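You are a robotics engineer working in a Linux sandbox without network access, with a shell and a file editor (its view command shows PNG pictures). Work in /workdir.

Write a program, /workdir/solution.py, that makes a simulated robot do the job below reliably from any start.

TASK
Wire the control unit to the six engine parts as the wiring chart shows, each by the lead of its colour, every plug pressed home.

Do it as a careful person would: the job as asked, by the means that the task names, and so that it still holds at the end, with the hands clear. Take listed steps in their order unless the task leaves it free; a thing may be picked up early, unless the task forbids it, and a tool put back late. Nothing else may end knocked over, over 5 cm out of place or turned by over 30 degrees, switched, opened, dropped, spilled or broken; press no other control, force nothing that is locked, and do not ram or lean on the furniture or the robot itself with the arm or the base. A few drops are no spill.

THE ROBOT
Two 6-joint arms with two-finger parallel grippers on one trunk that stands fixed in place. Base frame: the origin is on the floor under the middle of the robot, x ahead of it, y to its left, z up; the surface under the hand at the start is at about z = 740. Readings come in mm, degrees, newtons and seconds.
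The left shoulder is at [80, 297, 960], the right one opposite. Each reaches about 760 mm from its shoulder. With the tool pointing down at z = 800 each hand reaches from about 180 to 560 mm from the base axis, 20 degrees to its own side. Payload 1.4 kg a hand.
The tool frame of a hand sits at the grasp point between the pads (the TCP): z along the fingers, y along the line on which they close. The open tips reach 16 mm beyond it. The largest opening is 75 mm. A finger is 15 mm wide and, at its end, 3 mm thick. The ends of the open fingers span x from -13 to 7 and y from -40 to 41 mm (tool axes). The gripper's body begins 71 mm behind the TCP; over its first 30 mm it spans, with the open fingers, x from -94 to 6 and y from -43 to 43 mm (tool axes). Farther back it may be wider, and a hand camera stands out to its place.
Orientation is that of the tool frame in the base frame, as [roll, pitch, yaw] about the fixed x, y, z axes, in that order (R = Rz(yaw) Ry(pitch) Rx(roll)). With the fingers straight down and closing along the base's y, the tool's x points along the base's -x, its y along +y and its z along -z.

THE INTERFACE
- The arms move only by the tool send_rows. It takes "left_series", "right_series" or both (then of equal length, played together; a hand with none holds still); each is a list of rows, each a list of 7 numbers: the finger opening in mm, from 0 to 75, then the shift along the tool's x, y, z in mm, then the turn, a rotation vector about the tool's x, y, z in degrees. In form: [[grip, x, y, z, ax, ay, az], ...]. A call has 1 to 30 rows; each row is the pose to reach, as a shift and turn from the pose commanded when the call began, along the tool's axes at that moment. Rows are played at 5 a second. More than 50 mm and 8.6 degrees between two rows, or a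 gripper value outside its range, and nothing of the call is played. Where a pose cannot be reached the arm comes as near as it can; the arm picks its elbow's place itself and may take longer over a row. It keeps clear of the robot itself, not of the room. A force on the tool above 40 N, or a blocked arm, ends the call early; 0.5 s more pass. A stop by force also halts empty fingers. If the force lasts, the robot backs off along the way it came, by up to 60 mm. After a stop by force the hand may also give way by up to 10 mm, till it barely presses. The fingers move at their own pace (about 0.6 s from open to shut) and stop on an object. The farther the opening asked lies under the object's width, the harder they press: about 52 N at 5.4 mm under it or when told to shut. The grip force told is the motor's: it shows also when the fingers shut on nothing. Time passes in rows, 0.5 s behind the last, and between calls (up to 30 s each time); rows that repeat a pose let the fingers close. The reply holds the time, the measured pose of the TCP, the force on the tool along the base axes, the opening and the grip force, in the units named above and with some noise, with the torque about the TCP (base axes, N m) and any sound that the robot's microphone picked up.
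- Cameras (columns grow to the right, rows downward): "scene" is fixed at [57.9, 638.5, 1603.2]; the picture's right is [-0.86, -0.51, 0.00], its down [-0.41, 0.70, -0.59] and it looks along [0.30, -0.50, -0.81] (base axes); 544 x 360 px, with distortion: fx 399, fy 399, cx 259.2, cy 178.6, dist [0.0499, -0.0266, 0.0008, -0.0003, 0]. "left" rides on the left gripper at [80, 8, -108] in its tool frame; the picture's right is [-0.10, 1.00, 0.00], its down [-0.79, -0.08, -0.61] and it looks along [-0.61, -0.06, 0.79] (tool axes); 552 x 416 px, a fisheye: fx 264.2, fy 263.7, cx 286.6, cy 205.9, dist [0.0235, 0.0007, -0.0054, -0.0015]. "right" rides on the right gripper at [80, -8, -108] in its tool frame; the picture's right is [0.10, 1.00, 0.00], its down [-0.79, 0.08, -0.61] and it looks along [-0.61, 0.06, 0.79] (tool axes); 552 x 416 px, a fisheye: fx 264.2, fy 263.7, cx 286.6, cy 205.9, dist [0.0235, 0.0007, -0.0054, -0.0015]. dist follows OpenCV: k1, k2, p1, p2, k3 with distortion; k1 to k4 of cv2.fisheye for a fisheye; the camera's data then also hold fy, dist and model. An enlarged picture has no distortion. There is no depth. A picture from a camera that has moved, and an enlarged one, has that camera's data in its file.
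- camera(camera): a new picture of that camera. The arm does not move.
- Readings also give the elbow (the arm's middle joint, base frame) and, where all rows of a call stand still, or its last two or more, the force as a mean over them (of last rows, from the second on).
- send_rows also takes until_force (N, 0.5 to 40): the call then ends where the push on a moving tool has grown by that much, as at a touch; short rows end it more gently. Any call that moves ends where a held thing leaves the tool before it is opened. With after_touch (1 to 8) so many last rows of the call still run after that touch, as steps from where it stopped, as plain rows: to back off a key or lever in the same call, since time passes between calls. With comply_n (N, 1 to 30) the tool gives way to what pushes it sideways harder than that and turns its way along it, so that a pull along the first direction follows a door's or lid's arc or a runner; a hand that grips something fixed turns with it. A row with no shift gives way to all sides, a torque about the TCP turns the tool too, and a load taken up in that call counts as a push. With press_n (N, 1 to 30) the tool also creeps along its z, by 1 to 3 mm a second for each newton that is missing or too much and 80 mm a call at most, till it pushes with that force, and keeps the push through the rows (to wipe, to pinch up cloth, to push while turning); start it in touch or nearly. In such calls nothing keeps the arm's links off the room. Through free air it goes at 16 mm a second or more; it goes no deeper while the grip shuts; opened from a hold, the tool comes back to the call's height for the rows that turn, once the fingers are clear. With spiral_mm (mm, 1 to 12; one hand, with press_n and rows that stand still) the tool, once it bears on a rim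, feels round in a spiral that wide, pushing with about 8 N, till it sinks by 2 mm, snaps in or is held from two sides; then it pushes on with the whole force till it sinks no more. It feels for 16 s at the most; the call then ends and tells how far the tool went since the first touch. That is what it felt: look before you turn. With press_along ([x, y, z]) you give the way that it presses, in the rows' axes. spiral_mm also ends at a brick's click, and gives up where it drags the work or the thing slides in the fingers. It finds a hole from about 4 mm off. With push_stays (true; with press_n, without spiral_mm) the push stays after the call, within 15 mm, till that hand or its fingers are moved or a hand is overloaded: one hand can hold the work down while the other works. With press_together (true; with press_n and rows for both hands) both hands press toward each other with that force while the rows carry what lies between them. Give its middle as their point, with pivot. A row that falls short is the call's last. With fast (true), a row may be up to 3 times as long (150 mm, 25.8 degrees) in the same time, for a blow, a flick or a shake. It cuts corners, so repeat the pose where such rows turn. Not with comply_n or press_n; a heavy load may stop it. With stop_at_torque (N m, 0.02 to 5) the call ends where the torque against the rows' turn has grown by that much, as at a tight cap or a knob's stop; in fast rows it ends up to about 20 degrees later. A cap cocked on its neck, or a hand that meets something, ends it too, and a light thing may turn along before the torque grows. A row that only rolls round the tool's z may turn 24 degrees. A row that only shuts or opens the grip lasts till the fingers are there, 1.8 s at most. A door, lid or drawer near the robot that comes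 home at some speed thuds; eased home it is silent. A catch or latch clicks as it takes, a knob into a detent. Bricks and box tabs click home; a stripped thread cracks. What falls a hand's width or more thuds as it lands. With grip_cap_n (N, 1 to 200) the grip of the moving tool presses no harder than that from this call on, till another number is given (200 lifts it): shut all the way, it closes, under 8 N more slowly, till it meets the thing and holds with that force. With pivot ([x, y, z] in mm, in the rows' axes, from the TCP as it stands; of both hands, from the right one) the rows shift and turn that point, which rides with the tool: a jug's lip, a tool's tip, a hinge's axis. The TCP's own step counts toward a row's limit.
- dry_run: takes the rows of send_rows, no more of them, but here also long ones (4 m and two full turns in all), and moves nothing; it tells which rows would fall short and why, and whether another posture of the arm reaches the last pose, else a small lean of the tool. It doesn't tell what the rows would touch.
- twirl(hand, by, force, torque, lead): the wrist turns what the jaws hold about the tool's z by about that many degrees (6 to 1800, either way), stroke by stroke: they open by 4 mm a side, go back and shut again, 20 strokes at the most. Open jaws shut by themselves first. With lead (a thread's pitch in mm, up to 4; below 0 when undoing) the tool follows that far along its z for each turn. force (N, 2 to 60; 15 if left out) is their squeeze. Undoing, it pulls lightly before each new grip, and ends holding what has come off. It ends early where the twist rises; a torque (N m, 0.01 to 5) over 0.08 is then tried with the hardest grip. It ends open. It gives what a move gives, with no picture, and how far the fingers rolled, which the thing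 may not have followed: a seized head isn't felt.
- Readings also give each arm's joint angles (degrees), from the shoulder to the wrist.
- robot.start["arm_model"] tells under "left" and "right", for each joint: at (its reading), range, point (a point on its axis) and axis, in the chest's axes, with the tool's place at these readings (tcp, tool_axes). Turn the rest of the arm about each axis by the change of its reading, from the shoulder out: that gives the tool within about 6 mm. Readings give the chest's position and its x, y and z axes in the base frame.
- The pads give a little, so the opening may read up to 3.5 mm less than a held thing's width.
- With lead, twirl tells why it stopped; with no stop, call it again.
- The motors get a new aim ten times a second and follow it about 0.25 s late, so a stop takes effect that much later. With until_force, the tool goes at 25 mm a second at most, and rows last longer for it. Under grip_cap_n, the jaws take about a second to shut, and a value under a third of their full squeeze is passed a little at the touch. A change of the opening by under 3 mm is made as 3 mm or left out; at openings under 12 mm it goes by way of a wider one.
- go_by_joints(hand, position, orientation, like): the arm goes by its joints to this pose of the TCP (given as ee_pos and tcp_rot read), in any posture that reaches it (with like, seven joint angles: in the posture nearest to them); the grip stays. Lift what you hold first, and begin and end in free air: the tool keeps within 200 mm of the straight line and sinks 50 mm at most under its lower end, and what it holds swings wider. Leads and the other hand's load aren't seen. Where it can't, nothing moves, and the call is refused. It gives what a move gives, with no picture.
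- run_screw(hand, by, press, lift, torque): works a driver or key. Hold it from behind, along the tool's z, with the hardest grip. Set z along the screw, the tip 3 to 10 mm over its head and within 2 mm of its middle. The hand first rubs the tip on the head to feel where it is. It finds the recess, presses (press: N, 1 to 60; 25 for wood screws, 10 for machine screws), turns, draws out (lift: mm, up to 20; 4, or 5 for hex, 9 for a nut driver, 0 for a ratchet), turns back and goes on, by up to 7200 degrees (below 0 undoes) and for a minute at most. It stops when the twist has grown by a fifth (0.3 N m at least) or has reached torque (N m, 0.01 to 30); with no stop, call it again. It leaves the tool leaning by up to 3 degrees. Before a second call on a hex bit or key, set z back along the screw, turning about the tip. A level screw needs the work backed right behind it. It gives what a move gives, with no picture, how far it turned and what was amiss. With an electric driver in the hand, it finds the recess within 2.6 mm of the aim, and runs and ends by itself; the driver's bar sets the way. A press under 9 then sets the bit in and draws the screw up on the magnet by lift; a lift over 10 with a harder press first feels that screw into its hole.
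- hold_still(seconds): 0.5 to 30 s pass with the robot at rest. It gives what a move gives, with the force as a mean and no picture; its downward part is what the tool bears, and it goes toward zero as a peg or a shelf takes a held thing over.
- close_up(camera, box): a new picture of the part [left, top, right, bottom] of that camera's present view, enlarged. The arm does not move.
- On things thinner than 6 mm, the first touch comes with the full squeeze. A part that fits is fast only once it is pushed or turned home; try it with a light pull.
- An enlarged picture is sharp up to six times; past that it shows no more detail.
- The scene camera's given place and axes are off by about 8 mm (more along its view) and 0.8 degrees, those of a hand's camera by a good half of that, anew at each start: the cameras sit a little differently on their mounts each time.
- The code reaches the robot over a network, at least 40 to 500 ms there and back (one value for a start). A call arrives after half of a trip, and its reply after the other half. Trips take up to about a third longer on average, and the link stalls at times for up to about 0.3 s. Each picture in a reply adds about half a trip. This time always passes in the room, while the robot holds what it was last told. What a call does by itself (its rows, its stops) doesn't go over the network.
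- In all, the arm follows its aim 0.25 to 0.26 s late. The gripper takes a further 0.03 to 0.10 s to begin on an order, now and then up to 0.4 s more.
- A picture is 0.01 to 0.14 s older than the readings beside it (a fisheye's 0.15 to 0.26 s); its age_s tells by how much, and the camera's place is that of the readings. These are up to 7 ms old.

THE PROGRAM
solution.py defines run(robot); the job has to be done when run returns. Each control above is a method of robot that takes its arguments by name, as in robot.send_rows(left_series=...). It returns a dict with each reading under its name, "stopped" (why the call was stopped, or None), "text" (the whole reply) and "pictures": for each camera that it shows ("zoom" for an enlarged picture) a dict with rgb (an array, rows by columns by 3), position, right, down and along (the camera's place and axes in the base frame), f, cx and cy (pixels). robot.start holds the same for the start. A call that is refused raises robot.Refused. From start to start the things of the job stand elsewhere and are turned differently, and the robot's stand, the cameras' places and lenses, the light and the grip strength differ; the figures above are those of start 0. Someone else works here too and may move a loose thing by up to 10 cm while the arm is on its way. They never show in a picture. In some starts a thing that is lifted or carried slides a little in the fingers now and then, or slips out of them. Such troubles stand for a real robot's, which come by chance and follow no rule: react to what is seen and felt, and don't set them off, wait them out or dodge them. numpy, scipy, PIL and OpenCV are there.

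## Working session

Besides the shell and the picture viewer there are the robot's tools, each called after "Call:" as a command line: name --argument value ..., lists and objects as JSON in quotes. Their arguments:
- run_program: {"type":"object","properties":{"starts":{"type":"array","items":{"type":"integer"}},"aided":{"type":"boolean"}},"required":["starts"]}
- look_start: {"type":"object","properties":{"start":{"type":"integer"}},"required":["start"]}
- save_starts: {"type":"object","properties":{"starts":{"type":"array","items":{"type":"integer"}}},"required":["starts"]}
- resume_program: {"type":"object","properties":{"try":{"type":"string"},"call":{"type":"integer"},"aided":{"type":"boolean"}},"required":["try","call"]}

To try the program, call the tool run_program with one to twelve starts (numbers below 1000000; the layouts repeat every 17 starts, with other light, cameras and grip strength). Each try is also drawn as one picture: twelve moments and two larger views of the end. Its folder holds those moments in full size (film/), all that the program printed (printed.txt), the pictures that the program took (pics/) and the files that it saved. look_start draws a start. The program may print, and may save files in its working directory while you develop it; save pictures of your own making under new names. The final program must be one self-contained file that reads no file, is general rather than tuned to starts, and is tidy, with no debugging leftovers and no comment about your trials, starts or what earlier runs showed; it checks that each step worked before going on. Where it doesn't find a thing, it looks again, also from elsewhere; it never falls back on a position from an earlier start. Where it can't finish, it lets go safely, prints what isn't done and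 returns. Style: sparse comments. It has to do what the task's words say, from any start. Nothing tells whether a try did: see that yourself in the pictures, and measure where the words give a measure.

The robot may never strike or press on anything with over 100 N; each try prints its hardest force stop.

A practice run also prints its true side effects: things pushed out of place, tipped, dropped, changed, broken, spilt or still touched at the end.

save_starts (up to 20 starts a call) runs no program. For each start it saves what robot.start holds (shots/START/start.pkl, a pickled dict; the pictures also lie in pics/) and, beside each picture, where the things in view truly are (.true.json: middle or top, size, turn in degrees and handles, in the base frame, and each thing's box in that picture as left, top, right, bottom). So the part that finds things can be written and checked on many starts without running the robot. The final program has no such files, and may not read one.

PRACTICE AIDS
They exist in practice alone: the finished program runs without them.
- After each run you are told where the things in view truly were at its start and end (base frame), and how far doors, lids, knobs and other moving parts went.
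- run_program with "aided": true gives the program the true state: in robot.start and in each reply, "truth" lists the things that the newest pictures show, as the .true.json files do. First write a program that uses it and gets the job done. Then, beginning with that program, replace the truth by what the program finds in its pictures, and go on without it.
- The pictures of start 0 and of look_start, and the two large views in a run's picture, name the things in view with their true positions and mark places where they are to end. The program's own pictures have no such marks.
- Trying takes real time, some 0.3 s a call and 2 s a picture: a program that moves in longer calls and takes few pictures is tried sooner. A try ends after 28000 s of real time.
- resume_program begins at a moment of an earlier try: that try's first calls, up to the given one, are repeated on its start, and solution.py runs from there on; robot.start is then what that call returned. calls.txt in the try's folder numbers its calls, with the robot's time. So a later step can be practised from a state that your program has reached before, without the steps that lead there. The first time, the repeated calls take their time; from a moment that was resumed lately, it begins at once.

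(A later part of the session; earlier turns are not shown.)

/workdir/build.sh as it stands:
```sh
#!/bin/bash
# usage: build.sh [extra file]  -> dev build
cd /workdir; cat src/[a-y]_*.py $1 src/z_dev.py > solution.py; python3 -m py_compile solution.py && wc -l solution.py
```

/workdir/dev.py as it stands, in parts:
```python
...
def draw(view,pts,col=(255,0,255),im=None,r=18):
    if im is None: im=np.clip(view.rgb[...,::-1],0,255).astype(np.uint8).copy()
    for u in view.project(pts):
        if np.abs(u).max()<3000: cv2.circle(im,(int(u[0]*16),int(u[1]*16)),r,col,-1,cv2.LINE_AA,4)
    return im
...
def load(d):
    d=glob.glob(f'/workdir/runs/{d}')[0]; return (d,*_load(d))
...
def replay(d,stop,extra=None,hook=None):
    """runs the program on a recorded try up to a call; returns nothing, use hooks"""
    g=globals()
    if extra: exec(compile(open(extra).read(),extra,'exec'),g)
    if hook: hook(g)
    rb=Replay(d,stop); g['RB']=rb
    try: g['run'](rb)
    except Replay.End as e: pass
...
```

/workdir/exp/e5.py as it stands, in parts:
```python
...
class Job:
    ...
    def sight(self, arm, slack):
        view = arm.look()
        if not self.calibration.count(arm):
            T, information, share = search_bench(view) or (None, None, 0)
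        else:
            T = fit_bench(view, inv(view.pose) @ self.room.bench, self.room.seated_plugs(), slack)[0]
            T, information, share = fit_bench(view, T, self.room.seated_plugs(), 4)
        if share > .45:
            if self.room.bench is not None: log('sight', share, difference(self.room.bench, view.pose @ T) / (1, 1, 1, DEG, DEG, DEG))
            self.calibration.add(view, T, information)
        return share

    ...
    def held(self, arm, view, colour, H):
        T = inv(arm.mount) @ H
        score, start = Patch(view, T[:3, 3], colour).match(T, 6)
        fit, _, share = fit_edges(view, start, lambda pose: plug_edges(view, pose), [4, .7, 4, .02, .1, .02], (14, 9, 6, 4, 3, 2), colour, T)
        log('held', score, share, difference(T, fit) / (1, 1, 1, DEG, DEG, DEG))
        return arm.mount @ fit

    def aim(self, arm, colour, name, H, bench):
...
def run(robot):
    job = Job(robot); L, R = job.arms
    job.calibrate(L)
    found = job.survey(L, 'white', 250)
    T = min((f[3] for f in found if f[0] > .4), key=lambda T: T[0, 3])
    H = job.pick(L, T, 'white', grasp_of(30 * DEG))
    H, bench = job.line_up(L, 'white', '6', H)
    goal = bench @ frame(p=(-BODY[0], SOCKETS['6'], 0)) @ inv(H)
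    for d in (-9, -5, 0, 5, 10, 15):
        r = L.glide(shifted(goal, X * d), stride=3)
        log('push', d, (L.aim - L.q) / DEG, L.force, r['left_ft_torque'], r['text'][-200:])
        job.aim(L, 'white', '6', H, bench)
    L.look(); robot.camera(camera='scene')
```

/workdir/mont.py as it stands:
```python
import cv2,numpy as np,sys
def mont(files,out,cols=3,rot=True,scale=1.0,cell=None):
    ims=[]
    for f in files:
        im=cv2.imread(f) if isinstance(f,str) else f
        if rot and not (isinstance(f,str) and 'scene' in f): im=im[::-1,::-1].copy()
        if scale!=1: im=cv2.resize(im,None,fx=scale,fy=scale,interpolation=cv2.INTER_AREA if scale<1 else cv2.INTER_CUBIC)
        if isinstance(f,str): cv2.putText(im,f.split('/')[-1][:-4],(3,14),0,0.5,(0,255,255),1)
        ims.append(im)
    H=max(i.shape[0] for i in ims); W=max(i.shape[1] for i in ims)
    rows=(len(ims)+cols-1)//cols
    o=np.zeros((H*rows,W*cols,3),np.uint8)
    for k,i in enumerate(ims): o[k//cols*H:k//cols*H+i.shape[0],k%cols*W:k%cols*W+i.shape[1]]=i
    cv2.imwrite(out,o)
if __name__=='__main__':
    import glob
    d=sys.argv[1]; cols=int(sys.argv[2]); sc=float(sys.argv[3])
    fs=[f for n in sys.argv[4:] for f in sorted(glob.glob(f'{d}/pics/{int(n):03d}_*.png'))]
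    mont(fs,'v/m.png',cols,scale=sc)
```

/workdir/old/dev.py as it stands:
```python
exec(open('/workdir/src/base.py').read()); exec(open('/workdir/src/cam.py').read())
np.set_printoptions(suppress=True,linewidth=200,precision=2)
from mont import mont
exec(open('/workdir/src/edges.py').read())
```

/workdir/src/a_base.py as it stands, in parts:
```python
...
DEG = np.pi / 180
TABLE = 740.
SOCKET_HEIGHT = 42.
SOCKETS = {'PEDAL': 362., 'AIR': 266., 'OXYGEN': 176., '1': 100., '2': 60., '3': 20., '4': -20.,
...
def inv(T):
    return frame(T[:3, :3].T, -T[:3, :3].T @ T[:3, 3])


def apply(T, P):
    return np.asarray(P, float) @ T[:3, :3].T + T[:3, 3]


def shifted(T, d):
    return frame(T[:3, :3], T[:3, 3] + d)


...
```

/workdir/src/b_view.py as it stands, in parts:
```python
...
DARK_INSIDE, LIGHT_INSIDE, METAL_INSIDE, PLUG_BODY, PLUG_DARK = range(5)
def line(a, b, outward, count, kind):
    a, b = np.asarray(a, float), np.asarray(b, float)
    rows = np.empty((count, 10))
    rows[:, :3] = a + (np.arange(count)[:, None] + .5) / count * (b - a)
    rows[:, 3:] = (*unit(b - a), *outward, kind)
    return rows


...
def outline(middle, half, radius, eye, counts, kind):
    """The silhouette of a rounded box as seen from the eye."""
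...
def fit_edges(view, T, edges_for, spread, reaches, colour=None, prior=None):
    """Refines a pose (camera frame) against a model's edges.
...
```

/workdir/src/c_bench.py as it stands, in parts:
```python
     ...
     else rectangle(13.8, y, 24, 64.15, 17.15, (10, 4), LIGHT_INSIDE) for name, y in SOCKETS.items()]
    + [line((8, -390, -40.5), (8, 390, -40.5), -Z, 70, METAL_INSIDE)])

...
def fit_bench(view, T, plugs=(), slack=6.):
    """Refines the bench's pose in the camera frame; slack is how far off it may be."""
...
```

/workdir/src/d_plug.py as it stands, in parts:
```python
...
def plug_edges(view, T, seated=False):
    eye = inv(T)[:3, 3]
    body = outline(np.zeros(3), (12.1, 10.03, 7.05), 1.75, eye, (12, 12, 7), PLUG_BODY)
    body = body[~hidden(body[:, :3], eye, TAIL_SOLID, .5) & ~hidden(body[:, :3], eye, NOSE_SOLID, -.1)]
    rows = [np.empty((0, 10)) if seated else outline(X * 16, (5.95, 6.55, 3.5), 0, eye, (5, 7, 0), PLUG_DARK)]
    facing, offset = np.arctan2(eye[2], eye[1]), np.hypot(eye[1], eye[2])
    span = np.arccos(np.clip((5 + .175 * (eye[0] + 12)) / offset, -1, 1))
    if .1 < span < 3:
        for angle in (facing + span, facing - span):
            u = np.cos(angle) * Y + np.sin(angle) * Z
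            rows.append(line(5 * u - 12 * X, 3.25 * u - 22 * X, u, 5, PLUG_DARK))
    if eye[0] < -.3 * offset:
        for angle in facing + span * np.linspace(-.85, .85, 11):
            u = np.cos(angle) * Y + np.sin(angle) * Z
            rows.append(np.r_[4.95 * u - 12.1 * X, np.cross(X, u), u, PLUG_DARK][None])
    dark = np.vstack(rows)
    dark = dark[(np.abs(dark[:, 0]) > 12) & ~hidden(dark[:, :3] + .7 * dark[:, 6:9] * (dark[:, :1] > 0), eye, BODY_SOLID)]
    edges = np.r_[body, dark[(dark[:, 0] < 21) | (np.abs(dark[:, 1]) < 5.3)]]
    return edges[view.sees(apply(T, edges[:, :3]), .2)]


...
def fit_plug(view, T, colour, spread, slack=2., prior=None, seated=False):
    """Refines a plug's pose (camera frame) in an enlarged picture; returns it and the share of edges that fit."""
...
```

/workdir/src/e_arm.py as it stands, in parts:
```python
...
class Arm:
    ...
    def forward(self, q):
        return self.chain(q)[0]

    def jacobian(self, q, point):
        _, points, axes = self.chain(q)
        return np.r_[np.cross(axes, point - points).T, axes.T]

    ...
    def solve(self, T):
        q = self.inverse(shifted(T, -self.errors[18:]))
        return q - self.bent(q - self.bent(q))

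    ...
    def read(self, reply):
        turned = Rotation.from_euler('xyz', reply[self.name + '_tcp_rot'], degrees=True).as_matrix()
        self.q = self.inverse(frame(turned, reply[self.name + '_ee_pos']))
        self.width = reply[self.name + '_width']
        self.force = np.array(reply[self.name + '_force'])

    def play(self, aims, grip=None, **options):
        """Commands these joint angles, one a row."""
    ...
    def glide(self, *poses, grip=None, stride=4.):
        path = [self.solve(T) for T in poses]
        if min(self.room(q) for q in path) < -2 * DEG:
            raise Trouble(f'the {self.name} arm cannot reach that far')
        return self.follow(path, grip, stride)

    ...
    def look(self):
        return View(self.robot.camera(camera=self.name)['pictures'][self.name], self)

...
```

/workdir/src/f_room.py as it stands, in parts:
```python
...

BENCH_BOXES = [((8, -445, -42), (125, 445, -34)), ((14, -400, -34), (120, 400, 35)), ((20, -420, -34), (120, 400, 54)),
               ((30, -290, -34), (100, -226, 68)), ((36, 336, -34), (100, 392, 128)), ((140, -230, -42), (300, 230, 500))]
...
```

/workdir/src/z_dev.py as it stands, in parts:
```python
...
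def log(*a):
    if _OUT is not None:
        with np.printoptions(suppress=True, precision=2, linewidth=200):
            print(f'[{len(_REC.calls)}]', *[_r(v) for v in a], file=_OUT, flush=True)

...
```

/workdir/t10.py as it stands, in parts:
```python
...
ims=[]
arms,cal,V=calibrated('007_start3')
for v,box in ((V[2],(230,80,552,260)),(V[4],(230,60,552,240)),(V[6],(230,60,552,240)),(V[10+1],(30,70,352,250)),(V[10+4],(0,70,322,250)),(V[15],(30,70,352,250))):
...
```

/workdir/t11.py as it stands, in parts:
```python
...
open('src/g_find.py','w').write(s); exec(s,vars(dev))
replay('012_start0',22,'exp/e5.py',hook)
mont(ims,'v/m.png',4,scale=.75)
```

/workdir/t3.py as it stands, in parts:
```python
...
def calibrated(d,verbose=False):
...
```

View /workdir/v/m.png

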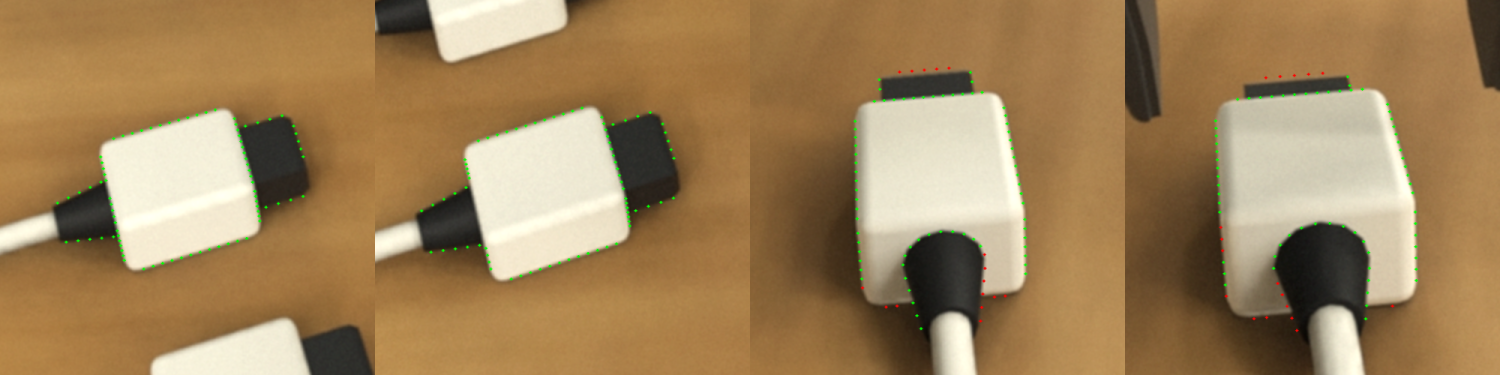

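```bash
cd /workdir; sed -i 's/^SOCKET_HEIGHT = 42./SOCKET_HEIGHT = 46./' src/a_base.py; cat > t13.py <<'E'
from dev import *
import dev
ims=[]
def hook(g):
    old=g['fit_bench']
    def fb(view,T,plugs=(),slack=6.):
        r=old(view,T,plugs,slack)
        if view.k is None and g['RB'].i in (28,):
            ims.append(ov(view,r[0],-100))
        return r
    g['fit_bench']=fb; g['log']=lambda *a:0
def ov(view,T,y):
    im=np.clip(view.rgb[...,::-1],0,255).astype(np.uint8).copy()
    for (x,z),c in (((8,-46),(255,0,255)),((8,-38),(0,255,0)),((14,-38),(255,255,0)),((8,-40.5),(0,0,255))):
        draw(view,apply(T,np.linspace((x,y-150,z),(x,y+150,z),40)),c,im,20)
    return im
for d in ('007_start3','007_start2'):
  from t3 import calibrated
  arms,cal,V=calibrated(d)
  for v in V:
    if v.k is None:
        T,_,sh=fit_bench(v,inv(v.pose)@cal.bench,slack=4); print(sh); ims.append(ov(v,T,0))
dev.SOCKET_HEIGHT=42
s=open('exp/e5.py').read().replace("fit, _, share = fit_edges(view, start, lambda pose: plug_edges(view, pose), [4, .7, 4, .02, .1, .02], (14, 9, 6, 4, 3, 2), colour, T)","fit, share = fit_plug(view, start, colour, [8, .7, 8, .02, .1, .02], 2, T)")
open('exp/e5.py','w').write(s)
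replay('012_start0',29,'exp/e5.py',hook)
mont(ims,'v/m.png',3,scale=.9)
E
python3 t13.py
```

```text
0.9803369641304016
0.9810358881950378
0.9782708287239075
0.9288791418075562
```

View /workdir/v/m.png

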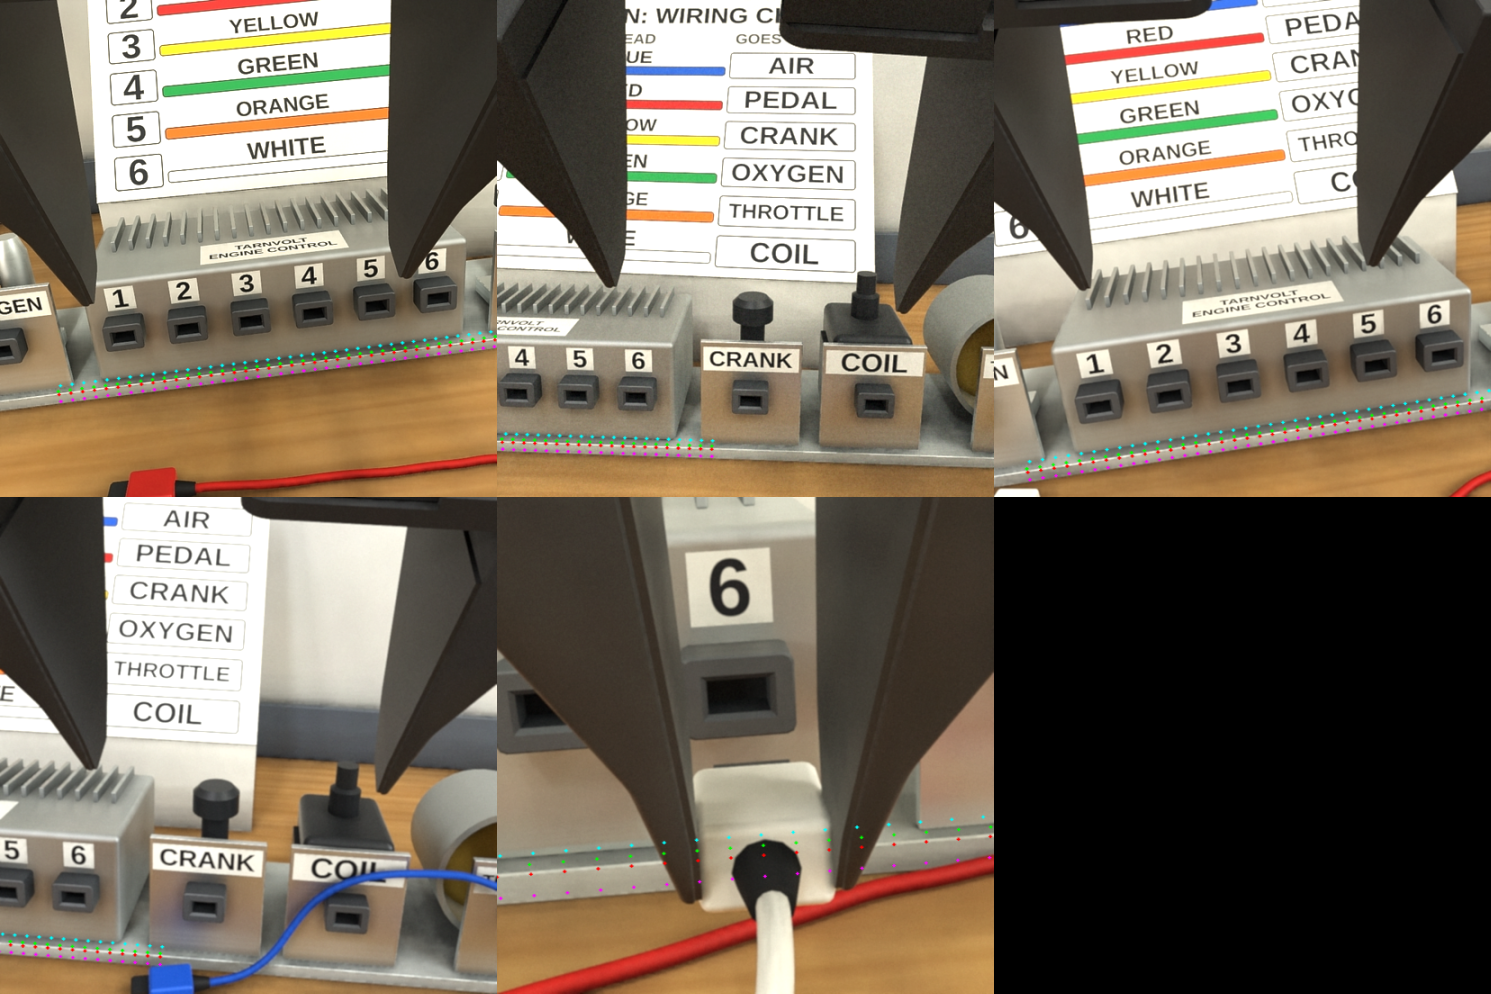

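```bash
cd /workdir; python3 - <<'E'
s=open('src/c_bench.py').read()
s=s.replace("line((8, -390, -40.5), (8, 390, -40.5)","line((8, -390, -46.3), (8, 390, -46.3)")
open('src/c_bench.py','w').write(s)
s=open('src/f_room.py').read()
s=s.replace("((8, -445, -42), (125, 445, -34))","((8, -445, -46), (125, 445, -40))").replace(", -34)",", -40)").replace("-42)","-46)")
open('src/f_room.py','w').write(s)
s=open('src/d_plug.py').read()
s=s.replace("rows = [np.empty((0, 10)) if seated else outline(X * 16, (5.95, 6.55, 3.5), 0, eye, (5, 7, 0), PLUG_DARK)]",
"rows = [np.empty((0, 10))]\n    if not seated:\n        rows += [outline(X * 16, (5.95, 6.55, 3.5), radius, eye, counts, PLUG_DARK) for radius, counts in ((0, (5, 0, 0)), (1.2, (0, 7, 0)))]")
open('src/d_plug.py','w').write(s)
s=open('exp/e5.py').read()
s=s[:s.index("    for d in (-9")]+'''    K = np.array([80, 80, 80, 20, 20, 20.]) * 1000
    def push(depth, F, n=4):
        T = shifted(goal, X * depth); q = L.solve(T)
        tau = L.jacobian(q, apply(L.forward(q) @ H, X * 17))[:3].T @ (X * F)
        lag = np.where(L.way > 0, L.lag[1], L.lag[0]) * np.abs(L.way)
        end = q + lag + tau / K
        r = L.play([L.aim + (end - L.aim) * k / n for k in range(1, n + 1)] + [end] * 3)
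        log('push', depth, F, 'lag', (L.aim - L.q - lag) / DEG, 'plan', tau / K / DEG, L.force, r['left_ft_torque'], [t for t in r['text'].split('\\n') if 'sound' in t or 'click' in t], list(r)[-8:])
        job.aim(L, 'white', '6', H, bench)
    L.glide(shifted(goal, X * -8), stride=2); job.aim(L, 'white', '6', H, bench)
    for d, F in ((-4, 3), (0, 6), (0, 10), (0, 15), (0, 20), (0, 25)):
        push(d, F)
    L.look(); robot.camera(camera='scene')
'''
open('exp/e5.py','w').write(s)
E
./build.sh exp/e5.py
```

```text
1127 solution.py
```

Call:
run_program --starts '[0]'

```text
start 0: the program ran to its end; ended at 81 s after 45 calls; force stops 0; side effects: ec white lead a is still touched; picture: runs/013_start0/film.png
truly, at the start (base frame, mm): blue lead middle [372.0, -159.0, 743.0]; blue plug middle [356.0, -31.0, 747.0], turned -3.0 degrees; blue plug middle [402.0, -33.0, 747.0], turned -3.0 degrees; red lead middle [444.0, 46.0, 743.0]; red plug middle [372.0, 155.0, 747.0], turned 23.0 degrees; red plug middle [414.0, 173.0, 747.0], turned 23.0 degrees; yellow lead middle [289.0, -153.0, 743.0]; yellow plug middle [265.0, -25.0, 747.0], turned 0.0 degrees; yellow plug middle [311.0, -25.0, 747.0], turned 0.0 degrees; green lead middle [248.0, 459.0, 743.0]; green plug middle [246.0, 329.0, 747.0], turned -171.0 degrees; green plug middle [291.0, 336.0, 747.0], turned -171.0 degrees; orange lead middle [279.0, 235.0, 743.0]; orange plug middle [258.0, 128.0, 747.0], turned 170.0 degrees; orange plug middle [304.0, 120.0, 747.0], turned 170.0 degrees; white lead middle [377.0, 429.0, 743.0]
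truly, at the end (base frame, mm): blue lead middle [372.0, -159.0, 743.0]; blue plug middle [356.0, -31.0, 747.0], turned -3.0 degrees; blue plug middle [402.0, -33.0, 747.0], turned -3.0 degrees; red lead middle [444.0, 46.0, 743.0]; red plug middle [372.0, 155.0, 747.0], turned 23.0 degrees; red plug middle [414.0, 173.0, 747.0], turned 23.0 degrees; yellow lead middle [289.0, -153.0, 743.0]; yellow plug middle [265.0, -25.0, 747.0], turned 0.0 degrees; yellow plug middle [311.0, -25.0, 747.0], turned 0.0 degrees; green lead middle [248.0, 459.0, 743.0]; green plug middle [246.0, 329.0, 747.0], turned -171.0 degrees; green plug middle [291.0, 336.0, 747.0], turned -171.0 degrees; orange lead middle [279.0, 235.0, 743.0]; orange plug middle [258.0, 128.0, 747.0], turned 170.0 degrees; orange plug middle [304.0, 120.0, 747.0], turned 170.0 degrees; white lead middle [353.0, 147.0, 759.0]
File "solution.py", line 1057, in push
    r = L.play([L.aim + (end - L.aim) * k / n for k in range(1, n + 1)] + [end] * 3)
  File "solution.py", line 701, in play
    raise Trouble(f'the {self.name} arm stopped short: {reply["stopped"] or "out of reach"}')
<run_path>.Trouble: the left arm stopped short: stopped in row 7 (left hand): the arm was blocked; the commanded pose is now the measured one
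```

```bash
cd /workdir; cat runs/013*/out.txt | cut -c1-330; ls runs/013*/pics | grep png | tr '\n' ' '
```

```text
[6] sight 0.78 [ 0.13  5.83 -1.89  0.4   2.95 -0.13]
[8] sight 0.81 [-0.23  1.08 -0.76  0.45  2.76  0.26]
[10] sight 0.76 [-0.06 -0.37  0.53 -0.65  2.34 -0.52]
[12] sight 0.75 [-1.02  1.9  -0.65  0.08  1.43  0.17]
[14] blobs white ((0.98 [430. 310. 747.]) (0.97 [386. 300. 747.]) (0.68 [ 494. -156.  747.]) (0.61 [496. 292. 747.]) (0.61 [496. 392. 747.]) (0.58 [496. 448. 747.]) (0.51 [496. 548. 747.]) (0.44 [494. -78. 747.]) (0.44 [390. 462. 747.]) (0.44 [382. 496. 747.]) (0.43 [418. 354. 747.]) (0.43 [400. 412. 747.]) (0.41 [370. 352. 747.
[15] inspect white ((0.7 1.0) (0.75 0.79)) [433.44 311.8  743.88] [ -0.04   0.37 -75.14]
[16] inspect white ((0.72 0.99) (0.78 0.53)) [387.41 300.   746.38] [ -0.01   0.   -75.61]
[17] inspect white ((-0.07 0.13) (-0.09 0.18)) [ 494.29 -155.19  749.58] [ 90.02  -1.08 -33.81]
[19] inspect white ((0.61 0.96) (0.35 0.3)) [388.33 300.72 745.05] [  0.05  -0.17 -74.91]
[21] inspect white ((0.59 0.86) (0.31 0.29)) [387.99 300.43 744.78] [ -0.02  -0.49 -75.  ]
[22] down [ 1.05 -2.47  0.27  0.27 -0.03 -0.19] [-2.59  0.12 -0.76] [ 1.8 -0.3  1.4]
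[23] grip 18.9 52.1 [-0.6 -0.1  1. ]
[25] held 0.35 0.75 [ 1.67  0.11 -1.18  0.21 -0.47  0.37]
[27] sight 0.87 [-2.37 -2.48  0.71 -0.07  3.17  0.  ]
[28] held 0.62 0.82 [-0.31 -0.08  0.42  0.04  1.02 -0.67]
[28] bench 0.89 [-0.11 -1.2   0.59 -0.05 -0.11  0.01]
[28] nose [-44.96   1.95  -0.48   0.03   1.31  -0.51] [-0.2  2.1  1.2]
[30] held 0.61 0.71 [ 2.93 -0.2  -1.47 -0.05 -1.92  0.04]
[30] bench 0.85 [ 1.05  1.63  0.27 -0.13 -0.07  0.08]
[30] nose [-23.68  -1.06  -0.32   0.07  -2.01  -0.01] [ 0.6 -0.6  0.3]
[32] held 0.64 0.73 [-1.93  0.    0.89 -0.02  0.74  0.12]
[32] bench 0.79 [ 0.61  0.61 -0.41 -0.15 -0.07  0.1 ]
[32] nose [-14.98   0.32   1.    -0.18   0.62   0.14] [-2.4  2.3  0.3]
[34] held 0.57 0.88 [ 1.41 -0.01 -0.58 -0.07 -0.35 -0.17]
[34] bench 0.76 [ 0.21  0.22  0.18 -0.1  -0.1   0.12]
[34] nose [-3.24 -0.07 -0.67  0.2  -0.34 -0.18] [-4.2  1.9  0.4]
[36] held 0.63 0.83 [ 0.6  -0.05 -0.26 -0.12 -0.27 -0.03]
[36] bench 0.71 [-0.17  0.17 -0.29 -0.15 -0.1   0.16]
[36] nose [ 1.98 -0.16  0.37 -0.08 -0.31 -0.12] [-2.4  2.  -0.6]
[37] push -4 3 lag [ 0.33 -0.48 -0.83 -1.93 -1.22 -0.06] plan [ 0.55 -0.3  -0.65 -1.74 -0.82 -0.  ] [-4.6  2.5  0.2] (0.01 -0.03 0.04) () (right_width right_gripper_force right_joint angles right_elbow left joints allow a turn about the tool's z of chest position chest axes pictures)
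[38] held 0.56 0.81 [-0.52 -0.09  0.19 -0.15  0.23 -0.02]
[38] bench 0.76 [ 0.36  0.26  0.25 -0.15 -0.11  0.14]
[38] nose [ 3.38  1.69 -3.23 -0.11  0.89 -0.01] [-4.6  2.5  0.2]
[39] push 0 6 lag [ 0.96 -0.7  -0.69 -4.98 -2.33 -0.06] plan [ 1.11 -0.61 -1.29 -3.5  -1.63 -0.  ] [-4.9  0.   1. ] (0.03 0.01 0.02) () (right_width right_gripper_force right_joint angles right_elbow left joints allow a turn about the tool's z of chest position chest axes pictures)
[40] held 0.61 0.81 [-2.75  0.18  1.49 -0.21  2.58 -0.12]
[40] bench 0.72 [-0.32  0.92  1.29 -0.21  0.37 -0.11]
[40] nose [ 4.72 -0.03 -0.95 -0.15  3.74 -0.31] [-4.9  0.   1. ]
[41] push 0 10 lag [ 1.47 -1.09 -1.47 -7.27 -3.82 -0.13] plan [ 1.85 -1.02 -2.15 -5.83 -2.71 -0.01] [-8.  -0.7 -1. ] (0.04 0.06 0.0) () (right_width right_gripper_force right_joint angles right_elbow left joints allow a turn about the tool's z of chest position chest axes pictures)
[42] held 0.62 0.82 [-2.82  0.19  1.54 -0.25  2.52 -0.07]
[42] bench 0.77 [ 0.47  1.22  1.71 -0.21  0.28  0.02]
[42] nose [ 4.85 -0.06 -0.94 -0.54  3.78 -0.25] [-8.  -0.7 -1. ]
[43] push 0 15 lag [ 1.96 -1.63 -2.41 -9.87 -5.83 -0.19] plan [ 2.78 -1.53 -3.22 -8.74 -4.07 -0.01] [-9.4 -1.2 -2.5] (0.07 0.19 0.0) () (right_width right_gripper_force right_joint angles right_elbow left joints allow a turn about the tool's z of chest position chest axes pictures)
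[44] held 0.61 0.77 [-1.13 -0.02  0.59 -0.28  1.15 -0.07]
[44] bench 0.79 [ 1.37  1.62  2.23 -0.24  0.2   0.16]
[44] nose [ 8.24 -0.35 -1.39 -1.28  2.41 -0.14] [-9.4 -1.2 -2.5]
Traceback (most recent call last):
  File "solution.py", line 1122, in run
    _run(_REC)
    ~~~~^^^^^^
  File "solution.py", line 1062, in run
    push(d, F)
    ~~~~^^^^^^
  File "solution.py", line 1057, in push
    r = L.play([L.aim + (end - L.aim) * k / n for k in range(1, n + 1)] + [end] * 3)
  File "solution.py", line 701, in play
    raise Trouble(f'the {self.name} arm stopped short: {reply["stopped"] or "out of reach"}')
<run_path>.Trouble: the left arm stopped short: stopped in row 7 (left hand): the arm was blocked; the commanded pose is now the measured one
[45] cpu 9.41
000_left.png 000_right.png 000_scene.png 004_left.png 005_zoom.png 008_left.png 011_left.png 014_left.png 016_left.png 019_left.png 020_zoom.png 021_zoom.png 022_zoom.png 025_zoom.png 027_zoom.png 032_zoom.png 035_left.png 036_zoom.png 038_zoom.png 041_zoom.png 043_zoom.png 045_zoom.png 048_zoom.png 051_zoom.png 053_zoom.png 056_zoom.png 
```

```bash
cd /workdir; python3 mont.py runs/013_start0 3 .9 43 45 48 51 53 56; python3 - <<'E'
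import pickle
s,c=pickle.load(open('/workdir/runs/013_start0/log.pkl','rb'))
print(c[-1][2]['text'][:900]); print(c[-1][1]['left_series'][-1]); print(c[-3][2]['text'][:300])
E
```

```text
time_s: 80.8
left_ee_pos: [466.6, 42.6, 800.7]
left_tcp_rot: [-180.0, 25.3, 179.4]
left_force: [0.0, -1.1, 0.7]
left_mean force: [-12.33, -1.23, -3.73]
left_ft_torque: [-0.02, -0.03, -0.03]
left_width: 18.9
left_gripper_force: 51.5
left_joint angles: [34.4, 43.6, 0.0, 86.7, 28.3, 103.8, 31.2]
left_elbow: [227.0, 186.0, 1151.0]
right_ee_pos: [288.4, -439.4, 1010.8]
right_tcp_rot: [180.0, 12.2, 154.9]
right_force: [-0.5, 0.1, -0.2]
right_mean force: [0.73, -0.15, 0.02]
right_ft_torque: [-0.03, 0.0, 0.01]
right_width: 75.0
right_gripper_force: 0.0
right_joint angles: [-31.3, -2.3, 0.0, 98.9, 71.2, 88.7, -6.0]
right_elbow: [67.7, -305.0, 1224.0]
left joints allow a turn about the tool's z of: [150.0, -80.0]
chest position: [-0.1, -0.1, 959.7]
chest axes: [[1.0, 0.0, 0.0001], [0.0, 1.0, 0.0], [-0.0001, 0.0, 1.0]]
stops so far: 1
stopped in row 7 (left hand): the arm was blocked; the commanded
[0.0, -27.36136726717291, -0.3597908364552964, -0.22840818036888777, 0.3736276104165385, -4.377201175070674, -2.281086814628336]
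time_s: 77.5
left_ee_pos: [471.7, 43.3, 801.1]
left_tcp_rot: [-179.8, 27.3, 179.9]
left_force: [-9.4, -1.2, -2.5]
left_mean force: [-8.91, -1.44, -3.0]
left_ft_torque: [0.07, 0.19, 0.0]
left_width: 18.9
left_gripper_force: 51.9
left_joint angles: [34.4, 43.2, 0.0, 87.9, 25.8, 104.8, 31.2]
left_elbow
```

View /workdir/v/m.png

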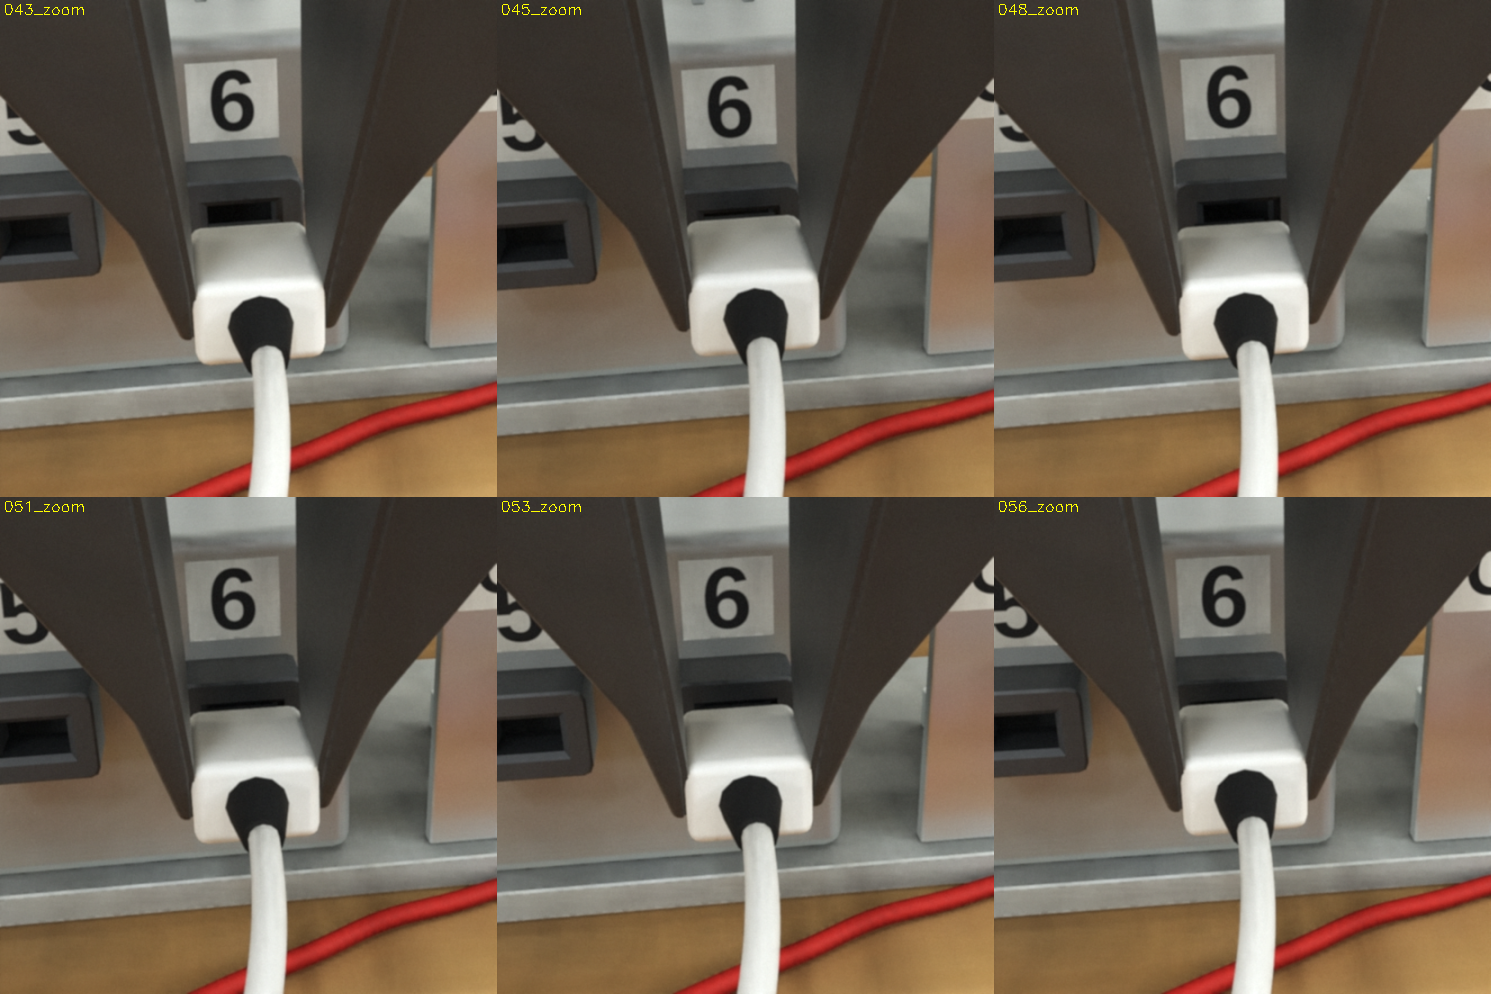

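```bash
cd /workdir; ls; ls src exp runs; wc -l src/* exp/*; cat build.sh; cat src/a_base.py
```

```text
__pycache__
ba.pkl
build.sh
dev.py
exp
mont.py
old
pics
resume.txt
runs
shots
solution.py
src
start0
t1.py
t10.py
t11.py
t12.py
t13.py
t2.py
t3.py
t4.py
t5.py
t6.py
t7.py
t8.py
t9.py
v
exp:
e3.py
e4.py
e5.py

runs:
002_start1
003_start0
005_start0
005_start16
006_start0
007_start1
007_start11
007_start2
007_start3
007_start5
007_start8
008_start3
009_start3
010_start3
011_start0
012_start0
013_start0

src:
a_base.py
b_view.py
c_bench.py
d_plug.py
e_arm.py
f_room.py
g_find.py
z_dev.py
  131 src/a_base.py
  225 src/b_view.py
  100 src/c_bench.py
  117 src/d_plug.py
  234 src/e_arm.py
   82 src/f_room.py
   54 src/g_find.py
   64 src/z_dev.py
   16 exp/e3.py
   20 exp/e4.py
  120 exp/e5.py
 1163 total
#!/bin/bash
# usage: build.sh [extra file]  -> dev build
cd /workdir; cat src/[a-y]_*.py $1 src/z_dev.py > solution.py; python3 -m py_compile solution.py && wc -l solution.py
"""Wires the control unit to the six engine parts, one plug at a time.

Lengths are in mm and angles in radians. The bench frame has its origin in the
middle of the row of socket mouths, x into the sockets and z up. A plug's frame
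has its origin in the middle of its body, x along its nose and y across its width.
"""
import cv2
import numpy as np
from scipy.ndimage import gaussian_filter1d
from scipy.spatial import ConvexHull
from scipy.spatial.transform import Rotation

DEG = np.pi / 180
TABLE = 740.
SOCKET_HEIGHT = 46.
SOCKETS = {'PEDAL': 362., 'AIR': 266., 'OXYGEN': 176., '1': 100., '2': 60., '3': 20., '4': -20.,
           '5': -60., '6': -100., 'CRANK': -176., 'COIL': -258., 'THROTTLE': -362.}
CHART = {'blue': ('1', 'AIR'), 'red': ('2', 'PEDAL'), 'yellow': ('3', 'CRANK'),
         'green': ('4', 'OXYGEN'), 'orange': ('5', 'THROTTLE'), 'white': ('6', 'COIL')}
BODY = np.array([12., 10., 7.])
NOSE_TIP = 22.
WOOD = np.array([170., 125., 72.])
X, Y, Z = np.eye(3)


class Trouble(Exception):
    """A step did not work; the caller looks again and retries."""


# ---------------------------------------------------------------- geometry

def norm(v, **kw):
    return np.linalg.norm(v, axis=-1, **kw)


def unit(v):
    return v / np.maximum(norm(v, keepdims=True), 1e-12)


def ramp(v, zero, one):
    return np.clip((v - zero) / (one - zero), 0, 1)


def wrap(angle):
    return (angle + np.pi) % (2 * np.pi) - np.pi


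def turn(v):
    return cv2.Rodrigues(np.asarray(v, float))[0]


def turn_of(R):
    return Rotation.from_matrix(R).as_rotvec()


def frame(R=None, p=(0, 0, 0)):
    T = np.eye(4)
    T[:3, 3] = p
    if R is not None:
        T[:3, :3] = R
    return T


def inv(T):
    return frame(T[:3, :3].T, -T[:3, :3].T @ T[:3, 3])


def apply(T, P):
    return np.asarray(P, float) @ T[:3, :3].T + T[:3, 3]


def shifted(T, d):
    return frame(T[:3, :3], T[:3, 3] + d)


def nudged(T, x):
    return T @ frame(turn(x[3:]), x[:3])


def difference(A, B):
    """The shift and turn, in A's axes, that lead from A to B."""
    D = inv(A) @ B
    return np.r_[D[:3, 3], turn_of(D[:3, :3])]


def heading_of(T):
    return np.arctan2(T[1, 0], T[0, 0])


def tool_axes(heading, tilt):
    """Fingers down, then swung forward by tilt; the camera trails behind."""
    return turn(Z * heading) @ turn(-Y * tilt) @ np.diag([-1., 1, -1])


def corners(lo, hi):
    return np.array([(x, y, z) for x in (lo[0], hi[0]) for y in (lo[1], hi[1]) for z in (lo[2], hi[2])], float)


def planes_of(points):
    return np.unique(ConvexHull(points).equations.round(6), axis=0)


def hidden(P, eye, planes, margin=0.):
    """Which points a convex solid hides from the eye."""
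    start = planes[:, :3] @ eye + planes[:, 3] - margin
    rate = (P - eye) @ planes[:, :3].T
    t = -start / np.where(np.abs(rate) < 1e-9, 1e-9, rate)
    enter = np.where(rate < 0, t, 0).max(-1).clip(0)
    return enter < np.where(rate >= 0, t, 1).min(-1).clip(None, 1)


def box_distance(P, lo, hi):
    d = np.maximum(np.subtract(lo, P), np.subtract(P, hi))
    return norm(np.maximum(d, 0)) + np.minimum(d.max(-1), 0)


# Cuts through a finger: tool z, the x of its sloping edge, its thickness.
FINGER = [(16, -4.3, 3), (-3, -22, 6.2), (-20, -38, 10.5), (-45, -66, 20), (-62, -94, 26)]
CAMERA_BODY = ((62, -26, -140), (108, 26, -94))
HAND_BODY = ((-96, -47, -250), (7, 47, -60))


def gripper_solids(width):
    solids = [corners(*HAND_BODY)]
    for side in (1, -1):
        for pair in zip(FINGER, FINGER[1:]):
            solids.append(np.array([(x, side * (width / 2 + y), z)
                                    for z, far, thick in pair for x in (7, far) for y in (0, thick)]))
    return solids
```

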